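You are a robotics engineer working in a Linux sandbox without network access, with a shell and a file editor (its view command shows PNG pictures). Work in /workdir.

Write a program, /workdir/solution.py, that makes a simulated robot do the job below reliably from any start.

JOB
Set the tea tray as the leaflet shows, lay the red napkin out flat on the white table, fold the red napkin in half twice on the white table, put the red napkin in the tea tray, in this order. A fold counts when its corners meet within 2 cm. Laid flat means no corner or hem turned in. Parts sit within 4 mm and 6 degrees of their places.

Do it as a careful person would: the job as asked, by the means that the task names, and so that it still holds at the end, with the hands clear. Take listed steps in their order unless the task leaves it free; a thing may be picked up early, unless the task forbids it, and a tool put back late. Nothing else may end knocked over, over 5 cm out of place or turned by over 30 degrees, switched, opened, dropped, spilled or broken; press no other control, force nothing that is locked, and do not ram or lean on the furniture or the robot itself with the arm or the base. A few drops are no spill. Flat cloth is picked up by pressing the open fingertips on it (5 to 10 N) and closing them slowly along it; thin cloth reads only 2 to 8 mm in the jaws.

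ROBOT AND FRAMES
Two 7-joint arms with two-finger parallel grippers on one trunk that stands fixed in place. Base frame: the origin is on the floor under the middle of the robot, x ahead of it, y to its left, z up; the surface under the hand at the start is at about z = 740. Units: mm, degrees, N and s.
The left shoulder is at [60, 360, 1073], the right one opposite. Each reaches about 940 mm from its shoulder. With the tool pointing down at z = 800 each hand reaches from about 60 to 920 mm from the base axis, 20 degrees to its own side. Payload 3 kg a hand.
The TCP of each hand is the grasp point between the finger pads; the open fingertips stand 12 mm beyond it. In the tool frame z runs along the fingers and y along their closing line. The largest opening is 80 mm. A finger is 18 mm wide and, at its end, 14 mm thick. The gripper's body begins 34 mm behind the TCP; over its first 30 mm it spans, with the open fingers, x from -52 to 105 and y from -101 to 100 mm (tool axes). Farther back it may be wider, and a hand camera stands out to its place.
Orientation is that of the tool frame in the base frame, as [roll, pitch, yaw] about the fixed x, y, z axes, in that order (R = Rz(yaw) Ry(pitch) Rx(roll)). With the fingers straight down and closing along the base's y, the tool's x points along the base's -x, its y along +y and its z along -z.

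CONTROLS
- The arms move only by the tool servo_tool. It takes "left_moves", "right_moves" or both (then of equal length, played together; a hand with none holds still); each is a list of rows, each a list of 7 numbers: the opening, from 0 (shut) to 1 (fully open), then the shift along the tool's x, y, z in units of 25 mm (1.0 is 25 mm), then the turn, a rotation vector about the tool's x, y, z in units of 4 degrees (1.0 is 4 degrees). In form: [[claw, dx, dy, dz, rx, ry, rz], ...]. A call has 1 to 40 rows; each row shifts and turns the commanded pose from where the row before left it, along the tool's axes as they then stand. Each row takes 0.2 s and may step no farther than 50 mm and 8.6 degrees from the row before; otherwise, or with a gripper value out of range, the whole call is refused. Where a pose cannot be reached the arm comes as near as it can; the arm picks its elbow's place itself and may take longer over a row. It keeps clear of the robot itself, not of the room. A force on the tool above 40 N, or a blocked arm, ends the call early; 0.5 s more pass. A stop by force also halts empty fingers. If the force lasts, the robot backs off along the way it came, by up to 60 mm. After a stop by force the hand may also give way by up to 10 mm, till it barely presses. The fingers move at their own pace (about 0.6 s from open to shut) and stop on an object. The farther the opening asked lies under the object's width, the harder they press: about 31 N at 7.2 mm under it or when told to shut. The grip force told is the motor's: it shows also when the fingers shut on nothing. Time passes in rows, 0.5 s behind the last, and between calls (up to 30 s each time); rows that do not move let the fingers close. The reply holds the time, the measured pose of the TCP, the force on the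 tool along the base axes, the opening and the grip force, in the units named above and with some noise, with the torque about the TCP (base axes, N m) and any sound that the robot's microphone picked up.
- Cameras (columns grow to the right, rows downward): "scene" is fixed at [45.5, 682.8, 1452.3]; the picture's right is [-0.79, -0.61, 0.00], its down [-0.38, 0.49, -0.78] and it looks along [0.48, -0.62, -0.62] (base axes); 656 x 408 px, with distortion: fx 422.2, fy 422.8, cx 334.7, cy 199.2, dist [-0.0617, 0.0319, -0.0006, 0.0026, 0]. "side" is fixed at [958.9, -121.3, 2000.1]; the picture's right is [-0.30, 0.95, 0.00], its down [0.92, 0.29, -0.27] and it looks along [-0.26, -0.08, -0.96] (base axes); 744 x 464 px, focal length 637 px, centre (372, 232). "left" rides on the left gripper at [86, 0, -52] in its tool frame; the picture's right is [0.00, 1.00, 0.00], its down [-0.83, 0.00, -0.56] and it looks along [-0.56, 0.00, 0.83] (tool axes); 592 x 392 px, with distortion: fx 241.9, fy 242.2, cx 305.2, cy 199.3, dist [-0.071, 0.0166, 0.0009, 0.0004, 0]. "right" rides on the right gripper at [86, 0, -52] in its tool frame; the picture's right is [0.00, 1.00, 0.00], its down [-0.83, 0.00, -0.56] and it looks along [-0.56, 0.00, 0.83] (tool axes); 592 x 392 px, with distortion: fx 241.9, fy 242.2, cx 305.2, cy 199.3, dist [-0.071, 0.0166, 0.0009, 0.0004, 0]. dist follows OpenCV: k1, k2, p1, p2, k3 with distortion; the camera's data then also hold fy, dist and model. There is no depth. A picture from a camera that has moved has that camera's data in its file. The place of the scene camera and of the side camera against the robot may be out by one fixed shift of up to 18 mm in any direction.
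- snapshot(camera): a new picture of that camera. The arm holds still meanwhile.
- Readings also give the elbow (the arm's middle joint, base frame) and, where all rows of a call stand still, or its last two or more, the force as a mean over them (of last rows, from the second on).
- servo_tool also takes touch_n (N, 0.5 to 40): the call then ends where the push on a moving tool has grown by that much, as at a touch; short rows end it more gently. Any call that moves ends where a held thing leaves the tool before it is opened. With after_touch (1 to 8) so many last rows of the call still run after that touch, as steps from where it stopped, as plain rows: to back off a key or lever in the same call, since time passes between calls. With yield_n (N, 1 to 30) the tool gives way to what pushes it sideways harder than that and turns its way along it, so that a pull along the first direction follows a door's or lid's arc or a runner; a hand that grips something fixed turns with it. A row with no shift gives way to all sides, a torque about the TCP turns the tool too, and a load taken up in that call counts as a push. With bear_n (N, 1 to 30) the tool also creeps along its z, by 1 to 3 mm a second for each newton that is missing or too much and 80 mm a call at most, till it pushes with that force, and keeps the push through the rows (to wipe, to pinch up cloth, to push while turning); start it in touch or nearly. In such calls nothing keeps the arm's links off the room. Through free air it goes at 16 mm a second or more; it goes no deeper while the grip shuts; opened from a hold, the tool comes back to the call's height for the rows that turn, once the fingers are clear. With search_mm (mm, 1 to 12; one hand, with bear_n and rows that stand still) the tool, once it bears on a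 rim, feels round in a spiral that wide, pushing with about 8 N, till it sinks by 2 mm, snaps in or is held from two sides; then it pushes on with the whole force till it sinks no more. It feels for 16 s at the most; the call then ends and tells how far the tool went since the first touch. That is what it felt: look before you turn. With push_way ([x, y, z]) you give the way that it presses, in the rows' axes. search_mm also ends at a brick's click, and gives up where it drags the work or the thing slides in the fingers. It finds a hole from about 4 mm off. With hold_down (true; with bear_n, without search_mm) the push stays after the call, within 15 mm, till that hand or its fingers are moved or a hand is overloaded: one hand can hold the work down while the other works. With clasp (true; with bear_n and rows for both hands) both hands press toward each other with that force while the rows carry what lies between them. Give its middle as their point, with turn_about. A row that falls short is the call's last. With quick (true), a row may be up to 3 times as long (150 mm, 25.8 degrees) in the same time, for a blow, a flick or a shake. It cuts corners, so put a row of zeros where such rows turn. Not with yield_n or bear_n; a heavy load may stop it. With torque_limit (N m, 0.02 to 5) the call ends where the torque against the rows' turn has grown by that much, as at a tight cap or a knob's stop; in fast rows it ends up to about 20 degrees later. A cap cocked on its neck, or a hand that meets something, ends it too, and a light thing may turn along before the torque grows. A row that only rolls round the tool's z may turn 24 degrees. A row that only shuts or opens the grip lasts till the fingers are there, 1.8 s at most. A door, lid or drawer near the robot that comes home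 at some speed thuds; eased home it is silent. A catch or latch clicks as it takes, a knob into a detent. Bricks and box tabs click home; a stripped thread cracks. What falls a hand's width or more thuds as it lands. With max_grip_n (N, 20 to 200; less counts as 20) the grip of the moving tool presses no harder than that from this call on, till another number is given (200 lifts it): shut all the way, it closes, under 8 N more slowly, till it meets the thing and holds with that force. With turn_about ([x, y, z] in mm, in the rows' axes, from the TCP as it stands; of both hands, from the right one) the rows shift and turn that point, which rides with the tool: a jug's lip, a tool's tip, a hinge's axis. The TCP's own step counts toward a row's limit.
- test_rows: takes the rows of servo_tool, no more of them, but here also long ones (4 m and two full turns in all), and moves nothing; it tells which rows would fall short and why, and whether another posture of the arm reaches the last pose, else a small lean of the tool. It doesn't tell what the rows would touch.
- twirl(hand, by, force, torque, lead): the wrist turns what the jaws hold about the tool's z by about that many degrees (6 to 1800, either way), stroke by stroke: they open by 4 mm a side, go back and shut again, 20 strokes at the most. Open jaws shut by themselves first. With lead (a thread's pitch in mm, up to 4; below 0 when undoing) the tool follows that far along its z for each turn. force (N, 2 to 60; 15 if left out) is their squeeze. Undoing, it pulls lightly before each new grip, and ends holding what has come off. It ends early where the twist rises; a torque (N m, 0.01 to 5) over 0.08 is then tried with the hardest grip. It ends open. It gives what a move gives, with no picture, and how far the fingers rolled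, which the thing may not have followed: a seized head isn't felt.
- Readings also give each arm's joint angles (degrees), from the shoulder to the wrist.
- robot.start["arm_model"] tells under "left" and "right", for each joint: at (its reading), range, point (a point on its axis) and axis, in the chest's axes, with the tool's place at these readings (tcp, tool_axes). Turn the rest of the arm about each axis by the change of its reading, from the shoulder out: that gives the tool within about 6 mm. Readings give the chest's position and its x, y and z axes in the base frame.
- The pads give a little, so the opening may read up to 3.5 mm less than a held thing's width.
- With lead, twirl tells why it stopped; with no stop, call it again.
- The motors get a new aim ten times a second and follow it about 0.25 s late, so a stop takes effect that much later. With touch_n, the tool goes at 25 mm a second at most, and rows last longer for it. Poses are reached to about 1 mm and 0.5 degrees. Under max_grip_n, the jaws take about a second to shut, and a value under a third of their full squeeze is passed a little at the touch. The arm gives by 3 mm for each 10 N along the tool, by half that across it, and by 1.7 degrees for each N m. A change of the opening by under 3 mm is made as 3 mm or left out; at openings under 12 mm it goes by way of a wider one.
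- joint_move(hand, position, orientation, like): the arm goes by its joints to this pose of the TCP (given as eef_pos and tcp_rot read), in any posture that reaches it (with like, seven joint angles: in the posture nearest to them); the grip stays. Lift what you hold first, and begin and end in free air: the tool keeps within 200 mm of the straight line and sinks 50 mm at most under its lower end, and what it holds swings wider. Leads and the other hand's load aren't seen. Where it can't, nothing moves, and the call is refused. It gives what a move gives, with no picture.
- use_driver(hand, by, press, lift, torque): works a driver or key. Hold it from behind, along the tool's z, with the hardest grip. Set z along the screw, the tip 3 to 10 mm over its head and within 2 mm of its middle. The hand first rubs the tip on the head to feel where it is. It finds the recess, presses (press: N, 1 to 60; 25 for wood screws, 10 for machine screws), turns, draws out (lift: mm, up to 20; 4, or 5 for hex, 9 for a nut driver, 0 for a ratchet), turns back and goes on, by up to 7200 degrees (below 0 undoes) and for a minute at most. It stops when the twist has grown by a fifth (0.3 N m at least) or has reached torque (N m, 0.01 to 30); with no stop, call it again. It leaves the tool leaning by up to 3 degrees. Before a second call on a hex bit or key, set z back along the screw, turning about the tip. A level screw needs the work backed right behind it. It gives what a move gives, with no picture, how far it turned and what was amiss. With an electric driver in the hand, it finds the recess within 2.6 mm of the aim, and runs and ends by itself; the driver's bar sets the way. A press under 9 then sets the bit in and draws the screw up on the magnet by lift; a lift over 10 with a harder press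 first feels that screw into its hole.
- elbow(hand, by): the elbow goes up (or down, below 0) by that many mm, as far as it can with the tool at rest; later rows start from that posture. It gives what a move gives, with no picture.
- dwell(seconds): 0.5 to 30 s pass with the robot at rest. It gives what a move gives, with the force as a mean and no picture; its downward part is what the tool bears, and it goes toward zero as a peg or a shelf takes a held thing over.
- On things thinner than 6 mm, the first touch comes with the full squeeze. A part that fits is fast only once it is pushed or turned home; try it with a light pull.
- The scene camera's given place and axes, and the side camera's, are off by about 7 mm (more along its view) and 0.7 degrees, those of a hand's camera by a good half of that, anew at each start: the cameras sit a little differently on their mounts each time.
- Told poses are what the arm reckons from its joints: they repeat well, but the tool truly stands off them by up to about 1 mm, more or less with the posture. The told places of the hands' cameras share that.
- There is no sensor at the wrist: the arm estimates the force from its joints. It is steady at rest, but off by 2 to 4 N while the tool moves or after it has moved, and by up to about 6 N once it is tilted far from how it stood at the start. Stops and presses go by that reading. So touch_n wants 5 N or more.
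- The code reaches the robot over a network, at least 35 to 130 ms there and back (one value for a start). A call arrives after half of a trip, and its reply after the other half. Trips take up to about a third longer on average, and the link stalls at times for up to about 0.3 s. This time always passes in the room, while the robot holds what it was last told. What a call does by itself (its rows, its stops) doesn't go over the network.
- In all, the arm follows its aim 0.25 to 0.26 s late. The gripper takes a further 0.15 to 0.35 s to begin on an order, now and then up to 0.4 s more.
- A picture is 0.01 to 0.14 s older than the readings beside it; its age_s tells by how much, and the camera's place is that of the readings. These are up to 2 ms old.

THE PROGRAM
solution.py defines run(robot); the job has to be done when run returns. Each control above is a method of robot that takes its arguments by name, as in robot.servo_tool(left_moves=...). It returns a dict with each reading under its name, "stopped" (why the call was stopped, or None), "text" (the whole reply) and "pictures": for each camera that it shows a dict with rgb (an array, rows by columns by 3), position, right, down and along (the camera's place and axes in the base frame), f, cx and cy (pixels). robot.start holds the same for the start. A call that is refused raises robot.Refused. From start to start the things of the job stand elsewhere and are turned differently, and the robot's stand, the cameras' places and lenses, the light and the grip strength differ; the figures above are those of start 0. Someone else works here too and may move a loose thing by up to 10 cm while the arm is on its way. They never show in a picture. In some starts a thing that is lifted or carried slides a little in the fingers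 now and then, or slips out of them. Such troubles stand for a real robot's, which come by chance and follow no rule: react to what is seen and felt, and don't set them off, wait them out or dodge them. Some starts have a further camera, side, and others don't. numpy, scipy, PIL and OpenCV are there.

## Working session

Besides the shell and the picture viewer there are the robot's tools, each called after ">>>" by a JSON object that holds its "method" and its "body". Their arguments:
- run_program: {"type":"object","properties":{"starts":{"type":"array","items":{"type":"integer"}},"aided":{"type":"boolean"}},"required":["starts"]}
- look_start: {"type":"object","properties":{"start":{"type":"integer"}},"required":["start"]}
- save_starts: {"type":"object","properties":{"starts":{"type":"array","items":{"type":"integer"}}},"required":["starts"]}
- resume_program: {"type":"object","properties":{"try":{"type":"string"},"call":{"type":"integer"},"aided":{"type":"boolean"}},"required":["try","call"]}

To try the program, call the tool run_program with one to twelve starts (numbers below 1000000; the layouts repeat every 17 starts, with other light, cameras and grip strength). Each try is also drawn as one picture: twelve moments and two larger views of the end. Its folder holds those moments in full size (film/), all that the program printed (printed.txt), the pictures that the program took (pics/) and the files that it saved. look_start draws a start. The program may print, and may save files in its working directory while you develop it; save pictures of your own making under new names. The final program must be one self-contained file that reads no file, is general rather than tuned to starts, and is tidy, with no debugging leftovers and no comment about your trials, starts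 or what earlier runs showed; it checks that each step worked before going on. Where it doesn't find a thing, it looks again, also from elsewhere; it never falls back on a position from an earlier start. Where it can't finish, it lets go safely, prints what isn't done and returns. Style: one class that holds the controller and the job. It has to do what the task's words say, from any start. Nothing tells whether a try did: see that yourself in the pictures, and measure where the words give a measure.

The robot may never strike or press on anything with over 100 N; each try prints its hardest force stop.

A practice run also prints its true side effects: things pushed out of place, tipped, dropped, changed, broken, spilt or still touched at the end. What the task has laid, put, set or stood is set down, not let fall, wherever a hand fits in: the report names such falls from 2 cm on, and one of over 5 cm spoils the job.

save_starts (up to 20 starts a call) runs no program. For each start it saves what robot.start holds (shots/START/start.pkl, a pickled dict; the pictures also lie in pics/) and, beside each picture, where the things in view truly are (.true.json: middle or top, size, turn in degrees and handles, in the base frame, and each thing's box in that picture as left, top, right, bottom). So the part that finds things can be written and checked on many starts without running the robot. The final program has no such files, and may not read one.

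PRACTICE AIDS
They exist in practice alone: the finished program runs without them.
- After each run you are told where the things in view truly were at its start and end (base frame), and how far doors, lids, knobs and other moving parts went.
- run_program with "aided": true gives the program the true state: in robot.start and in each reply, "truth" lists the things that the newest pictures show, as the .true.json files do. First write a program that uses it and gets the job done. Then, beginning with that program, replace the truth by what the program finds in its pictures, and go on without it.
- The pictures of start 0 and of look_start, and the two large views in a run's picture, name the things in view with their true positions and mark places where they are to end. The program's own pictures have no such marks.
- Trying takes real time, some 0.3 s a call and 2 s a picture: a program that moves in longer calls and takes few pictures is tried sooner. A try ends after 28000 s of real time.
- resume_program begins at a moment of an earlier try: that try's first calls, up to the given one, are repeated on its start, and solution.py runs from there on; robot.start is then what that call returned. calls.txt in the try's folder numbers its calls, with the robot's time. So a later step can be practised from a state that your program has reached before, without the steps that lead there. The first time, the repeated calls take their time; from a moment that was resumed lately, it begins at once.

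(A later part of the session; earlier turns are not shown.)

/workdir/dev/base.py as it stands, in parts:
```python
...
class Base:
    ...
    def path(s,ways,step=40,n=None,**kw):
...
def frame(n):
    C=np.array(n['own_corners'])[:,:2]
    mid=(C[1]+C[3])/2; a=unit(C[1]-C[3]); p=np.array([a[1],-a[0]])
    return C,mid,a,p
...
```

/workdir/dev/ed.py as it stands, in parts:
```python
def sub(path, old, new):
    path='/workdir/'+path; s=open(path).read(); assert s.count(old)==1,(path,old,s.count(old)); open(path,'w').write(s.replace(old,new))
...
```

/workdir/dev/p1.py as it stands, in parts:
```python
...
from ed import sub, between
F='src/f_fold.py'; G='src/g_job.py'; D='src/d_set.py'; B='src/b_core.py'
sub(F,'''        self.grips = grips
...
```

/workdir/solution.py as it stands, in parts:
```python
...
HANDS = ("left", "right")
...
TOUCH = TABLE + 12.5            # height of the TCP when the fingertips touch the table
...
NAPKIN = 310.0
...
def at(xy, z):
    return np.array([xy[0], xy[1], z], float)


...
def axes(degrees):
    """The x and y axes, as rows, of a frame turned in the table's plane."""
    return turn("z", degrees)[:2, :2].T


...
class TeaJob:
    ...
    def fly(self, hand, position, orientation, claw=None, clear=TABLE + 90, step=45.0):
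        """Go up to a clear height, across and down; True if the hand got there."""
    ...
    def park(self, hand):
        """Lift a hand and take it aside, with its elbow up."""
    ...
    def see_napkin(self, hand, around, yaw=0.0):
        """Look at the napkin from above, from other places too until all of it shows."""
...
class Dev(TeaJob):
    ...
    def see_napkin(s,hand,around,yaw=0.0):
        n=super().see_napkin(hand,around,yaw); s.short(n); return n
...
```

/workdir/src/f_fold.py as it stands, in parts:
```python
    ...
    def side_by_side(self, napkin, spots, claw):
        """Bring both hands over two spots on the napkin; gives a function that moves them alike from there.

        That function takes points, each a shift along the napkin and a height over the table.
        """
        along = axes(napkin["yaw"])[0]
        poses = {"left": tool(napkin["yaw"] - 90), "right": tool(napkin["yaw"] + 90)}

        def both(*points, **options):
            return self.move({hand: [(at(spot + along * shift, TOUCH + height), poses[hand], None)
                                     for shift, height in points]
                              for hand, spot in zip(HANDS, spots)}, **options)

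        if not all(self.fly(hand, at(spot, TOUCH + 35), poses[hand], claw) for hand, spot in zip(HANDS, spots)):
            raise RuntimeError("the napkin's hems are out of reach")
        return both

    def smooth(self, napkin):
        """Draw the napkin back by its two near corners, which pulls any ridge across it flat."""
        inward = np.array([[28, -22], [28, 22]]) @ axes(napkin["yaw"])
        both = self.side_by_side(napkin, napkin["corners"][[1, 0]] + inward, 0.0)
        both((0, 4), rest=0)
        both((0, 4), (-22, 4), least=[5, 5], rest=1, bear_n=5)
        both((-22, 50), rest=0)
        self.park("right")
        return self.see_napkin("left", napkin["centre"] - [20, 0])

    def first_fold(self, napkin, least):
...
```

View /workdir/v/a.png

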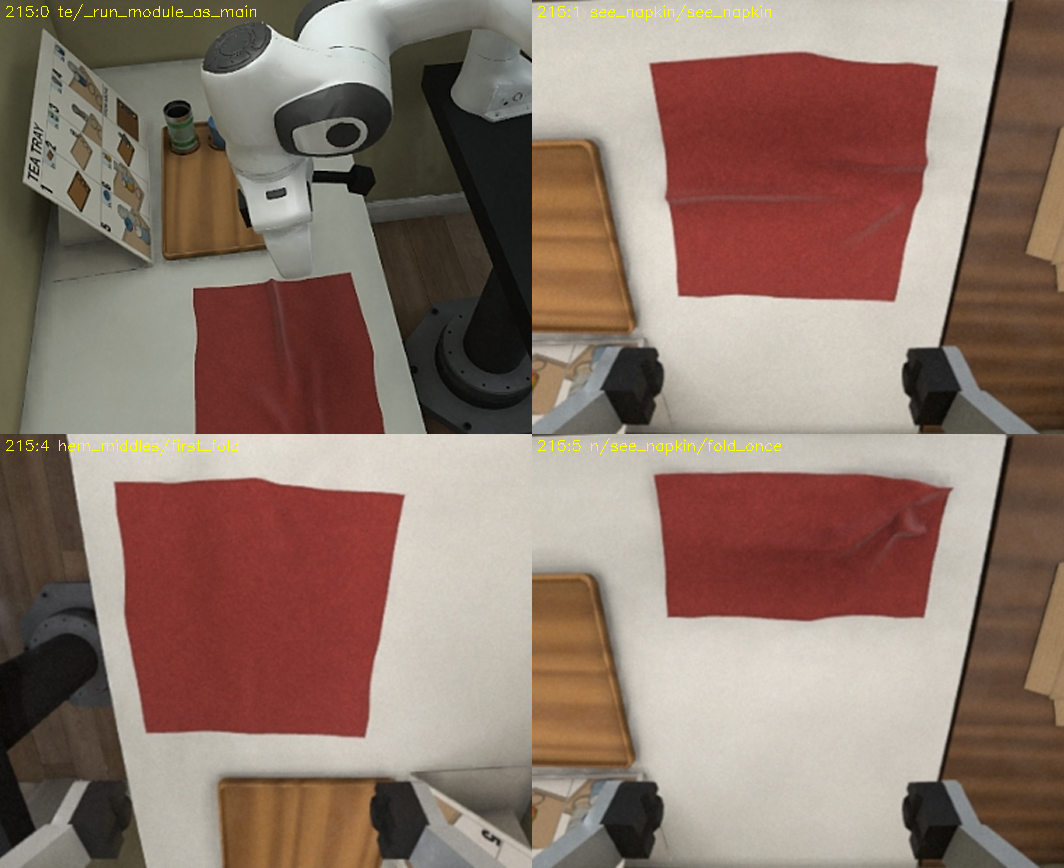

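>>> {"method": "resume_program", "body": {"try": "077_start215", "call": 146, "aided": true}}

```text
start 215: the program ran to its end; ended at 348 s after 28 calls; force stops 0; side effects: none; picture: runs/093_start215/film.png
truly, at the start (base frame, mm): tea glass middle [480.0, 73.0, 784.0], turned 149.0 degrees; tea infuser middle [482.0, -365.0, 776.0], turned 76.0 degrees; sugar pot middle [462.0, -239.0, 768.0], turned 86.0 degrees; sugar pot lid middle [483.0, -22.0, 756.0], turned 60.0 degrees; milk jug middle [468.0, -133.0, 774.0], turned -178.0 degrees; red napkin middle [622.0, 289.0, 744.0], its own corners [[662.0, 258.0, 741.0], [736.0, 464.0, 741.0], [589.0, 257.0, 741.0], [503.0, 120.0, 741.0]], 71% lying open; white table top [725.0, -67.0, 740.0], turned 90.0 degrees; tea tray top [675.0, -112.0, 747.0], turned -90.0 degrees; tea tray middle [675.0, -160.0, 750.0], turned -90.0 degrees; leaflet middle [934.0, -174.0, 873.0], turned -87.0 degrees
truly, at the end (base frame, mm): tea glass middle [762.0, -289.0, 791.0], turned 149.0 degrees; tea infuser middle [762.0, -289.0, 811.0], turned 76.0 degrees; sugar pot middle [674.0, -289.0, 775.0], turned 56.0 degrees; sugar pot lid middle [673.0, -289.0, 811.0], turned 149.0 degrees; milk jug middle [590.0, -290.0, 781.0], turned -178.0 degrees; red napkin middle [524.0, 258.0, 742.0], its own corners [[602.0, 100.0, 742.0], [586.0, 414.0, 742.0], [587.0, 420.0, 741.0], [602.0, 103.0, 741.0]], 51% lying open; white table top [725.0, -67.0, 740.0], turned 90.0 degrees; tea tray top [675.0, -112.0, 747.0], turned -90.0 degrees
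truly, parts that move: pizza box lid flap turns from 90 (shut) to 0 (open) degrees: 0 at the start, 0 to 0 on the way, 0 at the end; pizza box right lid wing turns from 90 (shut) to 0 (open) degrees: 0 at the start, 0 to 0 on the way, 0 at the end; pizza box lid turns from 90 (shut) to 0 (open) degrees: 0 at the start, 0 to 0 on the way, 0 at the end; pizza box left lid wing turns from 90 (shut) to 0 (open) degrees: 0 at the start, 0 to 0 on the way, 0 at the end
N c[-62. 413.] yaw -1.5 size [283. 316.] gap 45 | [759 399](-11,-311,1) (0,0,1) (-290,10,1) (-284,-303,1) top 759.0 max 425
  #6 [292] both/smooth left n=1 [505.7, 379.0, 756.6] [180.0, 0.0, 88.3] F [-1.2, -1.3, -0.6] open 0.0 
  #6 [292] both/smooth right n=1 [510.4, 121.1, 755.6] [179.8, -0.1, -91.4] F [-0.8, -1.1, 1.2] open 0.0 
  #7 [295] both/smooth left n=11 [483.7, 378.3, 753.4] [179.8, 0.0, 88.2] F [3.9, 0.5, 7.4] open 0.0 
  #7 [295] both/smooth right n=11 [489.1, 121.6, 753.7] [-179.8, 0.1, -91.5] F [1.1, -0.9, 4.7] open 0.0 
  #8 [296] both/smooth left n=2 [481.3, 379.7, 800.1] [-179.9, 0.0, 88.7] F [2.1, -1.5, -1.8] open 0.0 
  #8 [296] both/smooth right n=2 [487.9, 121.1, 799.8] [-179.9, 0.0, -91.5] F [1.0, -0.4, 0.6] open 0.0 
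  #9 [298] park/smooth right n=6 [488.9, 121.5, 970.1] [179.9, 0.1, -91.4] F [-1.1, 0.0, 0.1] open 80.0 
  #12 snap left 2 see_napkin/see_napkin/smooth/fold_once
N c[-71. 409.] yaw -1.0 size [308. 313.] gap 16 | [763 397](-14,-310,1) (0,0,1) (-317,9,1) (-306,-304,1) top 753.0 max 440
N c[-69. 413.] yaw -1.0 size [307. 313.] gap 15 | [763 397](-14,-310,1) (0,0,1) (-317,9,1) (-306,-304,1) top 753.0 max 440
N c[-75. 410.] yaw -1.0 size [308. 313.] gap 15 | [763 397](-14,-310,1) (0,0,1) (-317,9,1) (-306,-304,1) top 753.0 max 440
H left 2.0  
H right 2.0  
N c[-144.  415.] yaw 1.5 size [160. 314.] gap 16 | [586 414](16,-314,2) (0,0,2) (1,6,1) (16,-311,1) top 760.0 max 320
```

```bash
cd /workdir && sed -n 136,156p runs/077_start215/calls.txt | cut -c1-200; cat dev/e40.py; cat dev/f3.py; cat dev/st.py; cat dev/trace.py
```

```text
136 255.1 s servo_tool
137 257.1 s servo_tool
138 258.7 s servo_tool
139 262.2 s servo_tool
140 262.3 s snapshot
141 267.9 s servo_tool
142 267.9 s snapshot
143 270.5 s servo_tool
144 274.6 s servo_tool
145 275.5 s servo_tool
146 281.7 s servo_tool
147 284.6 s servo_tool
148 286.7 s servo_tool
149 289.6 s joint_move
150 293.1 s servo_tool
151 293.1 s snapshot
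152 295.7 s servo_tool
153 297.9 s servo_tool
154 299.2 s servo_tool
155 301.9 s servo_tool
156 304.1 s servo_tool
def run(robot):
    s=Dev(Spy(robot))
    try:
        for f,tag in((s.set_tray,'set'),(s.lay_out,'flat'),(s.fold_once,'fold1'),(s.fold_twice,'fold2'),(s.put_away,'end'),(s.check_tray,'ok')):
            f(); s.note(tag)
    except RuntimeError as e: log('S FAILED',e)
    s.withdraw()
from off import *
import re
for R_ in sys.argv[1:]:
  for d in sorted(glob.glob(f'/workdir/runs/{int(R_):03d}_*')):
    r,s=d.split('/')[-1].split('_')[0],d.split('start')[-1]
    t=open(d+'/log.txt').read(); f=re.findall(r'^F2 drawn (\S+) depth (\S+) n \d+ goal \[(\S+),',t,re.M); V_=re.findall(r'^V (.*)',t,re.M) or '-'*9
    L=load(r,s); ids=[i for i,x in enumerate(L) if x[1].startswith(('second_fold','far_hem')) and 'scooped' in L[i-1][1]]
    for i,g,v in zip(ids,f,V_):
        C=[np.array(tr(L[k][2])['red napkin']['own_corners']) for k in(i-2,i-1,i,i+1)]
        far=[(c[0,0]+c[3,0])/2 for c in C]; h=L[i][0]
        def loc(k,c):
            st=L[k][3]; Rm=Rotation.from_euler('xyz',st[h+'_tcp_rot'],degrees=True).as_matrix(); l=(c[1:3]-st[h+'_eef_pos'])@Rm
            return (12-l[:,2]).round()
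        e=tr(L[3][2])['tea tray']['centre'][0]-274
        print(s,v,h[0],L[i][3][h+'_opening'],'over',(e-C[0][1:3,0]).round(),'c2-c1',(C[0][2]-C[0][1])[1].round(),'drawn',g[0],'far',np.array(far[1:])-far[0],'hem',loc(i-1,C[1]),loc(i,C[2]),*(('land',(C[3][1:3,0]-float(g[2])).round(),'c0-c1 %d'%(C[3][0,0]-C[3][1,0])) if C[3][1,0]>e+100 else ()))
import sys,glob,re
def f(l): return re.sub(r'.*size \[(\S+), (\S+)\] gap (\d+).*\] ?(\(.*) top (\d+).* max (\d+)',r'\1x\2 g\3 \4 t\5 m\6',re.sub(r'\[ *([\d.]+)\. +([\d.]+)\. *\]',r'[\1, \2]',l.strip())).replace('.0','')
for d in sorted(glob.glob(f'/workdir/runs/{int(sys.argv[1]):03d}_*'),key=lambda d:int(d.split('start')[-1])):
    L=[l for l in open(d+'/log.txt') if re.match(r'(S|N|F2|P|H|T) ',l)]
    print(d.split('start')[-1], [l.strip()[2:40] for l in L if re.search('FAILED|ASIDE|SEARCH|sits.*False|HIGH|RETAKEN|EMPTY|OVER',l)],' '.join(l.strip()[2:].replace('left','L').replace('right','R') for l in L if l[0]=='H'))
    for k,l in enumerate(L):
        N=[x for x in L[:k] if x[0]=='N']
        if l.startswith('S fold1'): print('  f1',l.split()[2],f(N[-1]))
        if l.startswith('S fold2'): print('  f2',l.split()[2],f(N[-1]),'pre',N[-2].split()[-1],[x[3:24] for x in L[:k] if x[0]=='F'][-1])
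        if l.startswith('S end'): print('  end',N[-1].split(' yaw')[0][3:],f(N[-1]),'pre',N[-2].split()[-1],'tip',N[-3].split()[-1])
        if l.startswith('T scooped') and len(sys.argv)>2: print('    ',l.strip()[10:])
def traced(s,cam='scene',hand='right'):
    """log the napkin's corners after every move"""
    base=s.move
    def move(ways,**k):
        r=base(ways,**k); import sys; f=sys._getframe(1)
        while f.f_code.co_name in('go','fly','both'): f=f.f_back
        s.robot.tag=' trace'; s.robot.snapshot(camera=cam); s.robot.tag=''
        C=np.array(s.robot.T['red napkin']['own_corners']); L=(C-s.position(hand))@s.orientation(hand)
        log('X',f.f_code.co_name,'open',s.opening(hand),'rel c1',' '.join('(%d,%d,%d)'%tuple(c) for c in C-C[1]),'max %.0f'%np.linalg.norm(C[:,None]-C,axis=2).max(),'tool',' '.join('(%d,%d,%d)'%(l[0],l[1],12-l[2]) for l in L)); return r
    s.move=move
def truth_state(s):
    s.robot.snapshot(camera='scene'); t=np.array(s.robot.T["white table_top"]["top"][:2])-[50,93]
    s.tray=np.append(t,0.); s.near_edge=t[0]-274; s.left_edge=t[1]+639; s.wall=t[1]-450; s.claw={h:min(1,s.opening(h)/80) for h in HANDS}
```

```bash
cd /workdir && cat dev/ed.py mk.sh && python3 - <<'E'
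import sys; sys.path.insert(0,'dev')
from ed import *
sub('src/f_fold.py','''        inward = np.array([[28, -22], [28, 22]]) @ axes(napkin["yaw"])
        both = self.side_by_side(napkin, napkin["corners"][[1, 0]] + inward, 0.0)
        both((0, 4), rest=0)
        both((0, 4), (-22, 4), least=[5, 5], rest=1, bear_n=5)
        both((-22, 50), rest=0)
        self.park("right")
        return self.see_napkin("left", napkin["centre"] - [20, 0])
''','''        near, far, frame = napkin["corners"][[1, 0]], napkin["corners"][[2, 3]], axes(napkin["yaw"])
        pull = 15 + np.clip(NAPKIN - np.min((far - near) @ frame[0]), 0, 30)
        both = self.side_by_side(napkin, near + np.array([[28, -22], [28, 22]]) @ frame, 0.0)
        both((0, 4), rest=0)
        both((0, 4), (-pull, 4), least=5, rest=1, bear_n=5)
        both((-pull, 50), rest=0)
        self.park("right")
        return self.see_napkin("left", napkin["centre"] - [15, 0])
''')
sub('src/f_fold.py','''        if not all(self.fly(hand, at(spot, TOUCH + 35), poses[hand], claw) for hand, spot in zip(HANDS, spots)):
            raise RuntimeError("the napkin's hems are out of reach")
''','''        for hand, spot in zip(HANDS, spots):
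            if not self.fly(hand, at(spot, TOUCH + 35), poses[hand], claw):
                raise RuntimeError("the napkin's hems are out of reach")
''')
E
./mk.sh e40 && grep -n "pull" solution.py && python3 -m py_compile solution.py && echo ok
```

```text
def sub(path, old, new):
    path='/workdir/'+path; s=open(path).read(); assert s.count(old)==1,(path,old,s.count(old)); open(path,'w').write(s.replace(old,new))
def between(path, a, b, new):
    path='/workdir/'+path; s=open(path).read(); i=s.index(a); j=s.index(b,i) if b else len(s); open(path,'w').write(s[:i]+new+s[j:])
#!/bin/bash
cd /workdir; rm -f dev/cnt/*; cat src/[a-g]_*.py dev/hook.py dev/nap_dev.py dev/trace.py dev/$1.py | grep -v "^exec(open" > solution.py; python -c "compile(open('/workdir/solution.py').read(),'s','exec')" && echo built $1
built e40
844:        """Draw the napkin back by its two near corners, which pulls any ridge across it flat."""
846:        pull = 15 + np.clip(NAPKIN - np.min((far - near) @ frame[0]), 0, 30)
849:        both((0, 4), (-pull, 4), least=5, rest=1, bear_n=5)
850:        both((-pull, 50), rest=0)
ok
```

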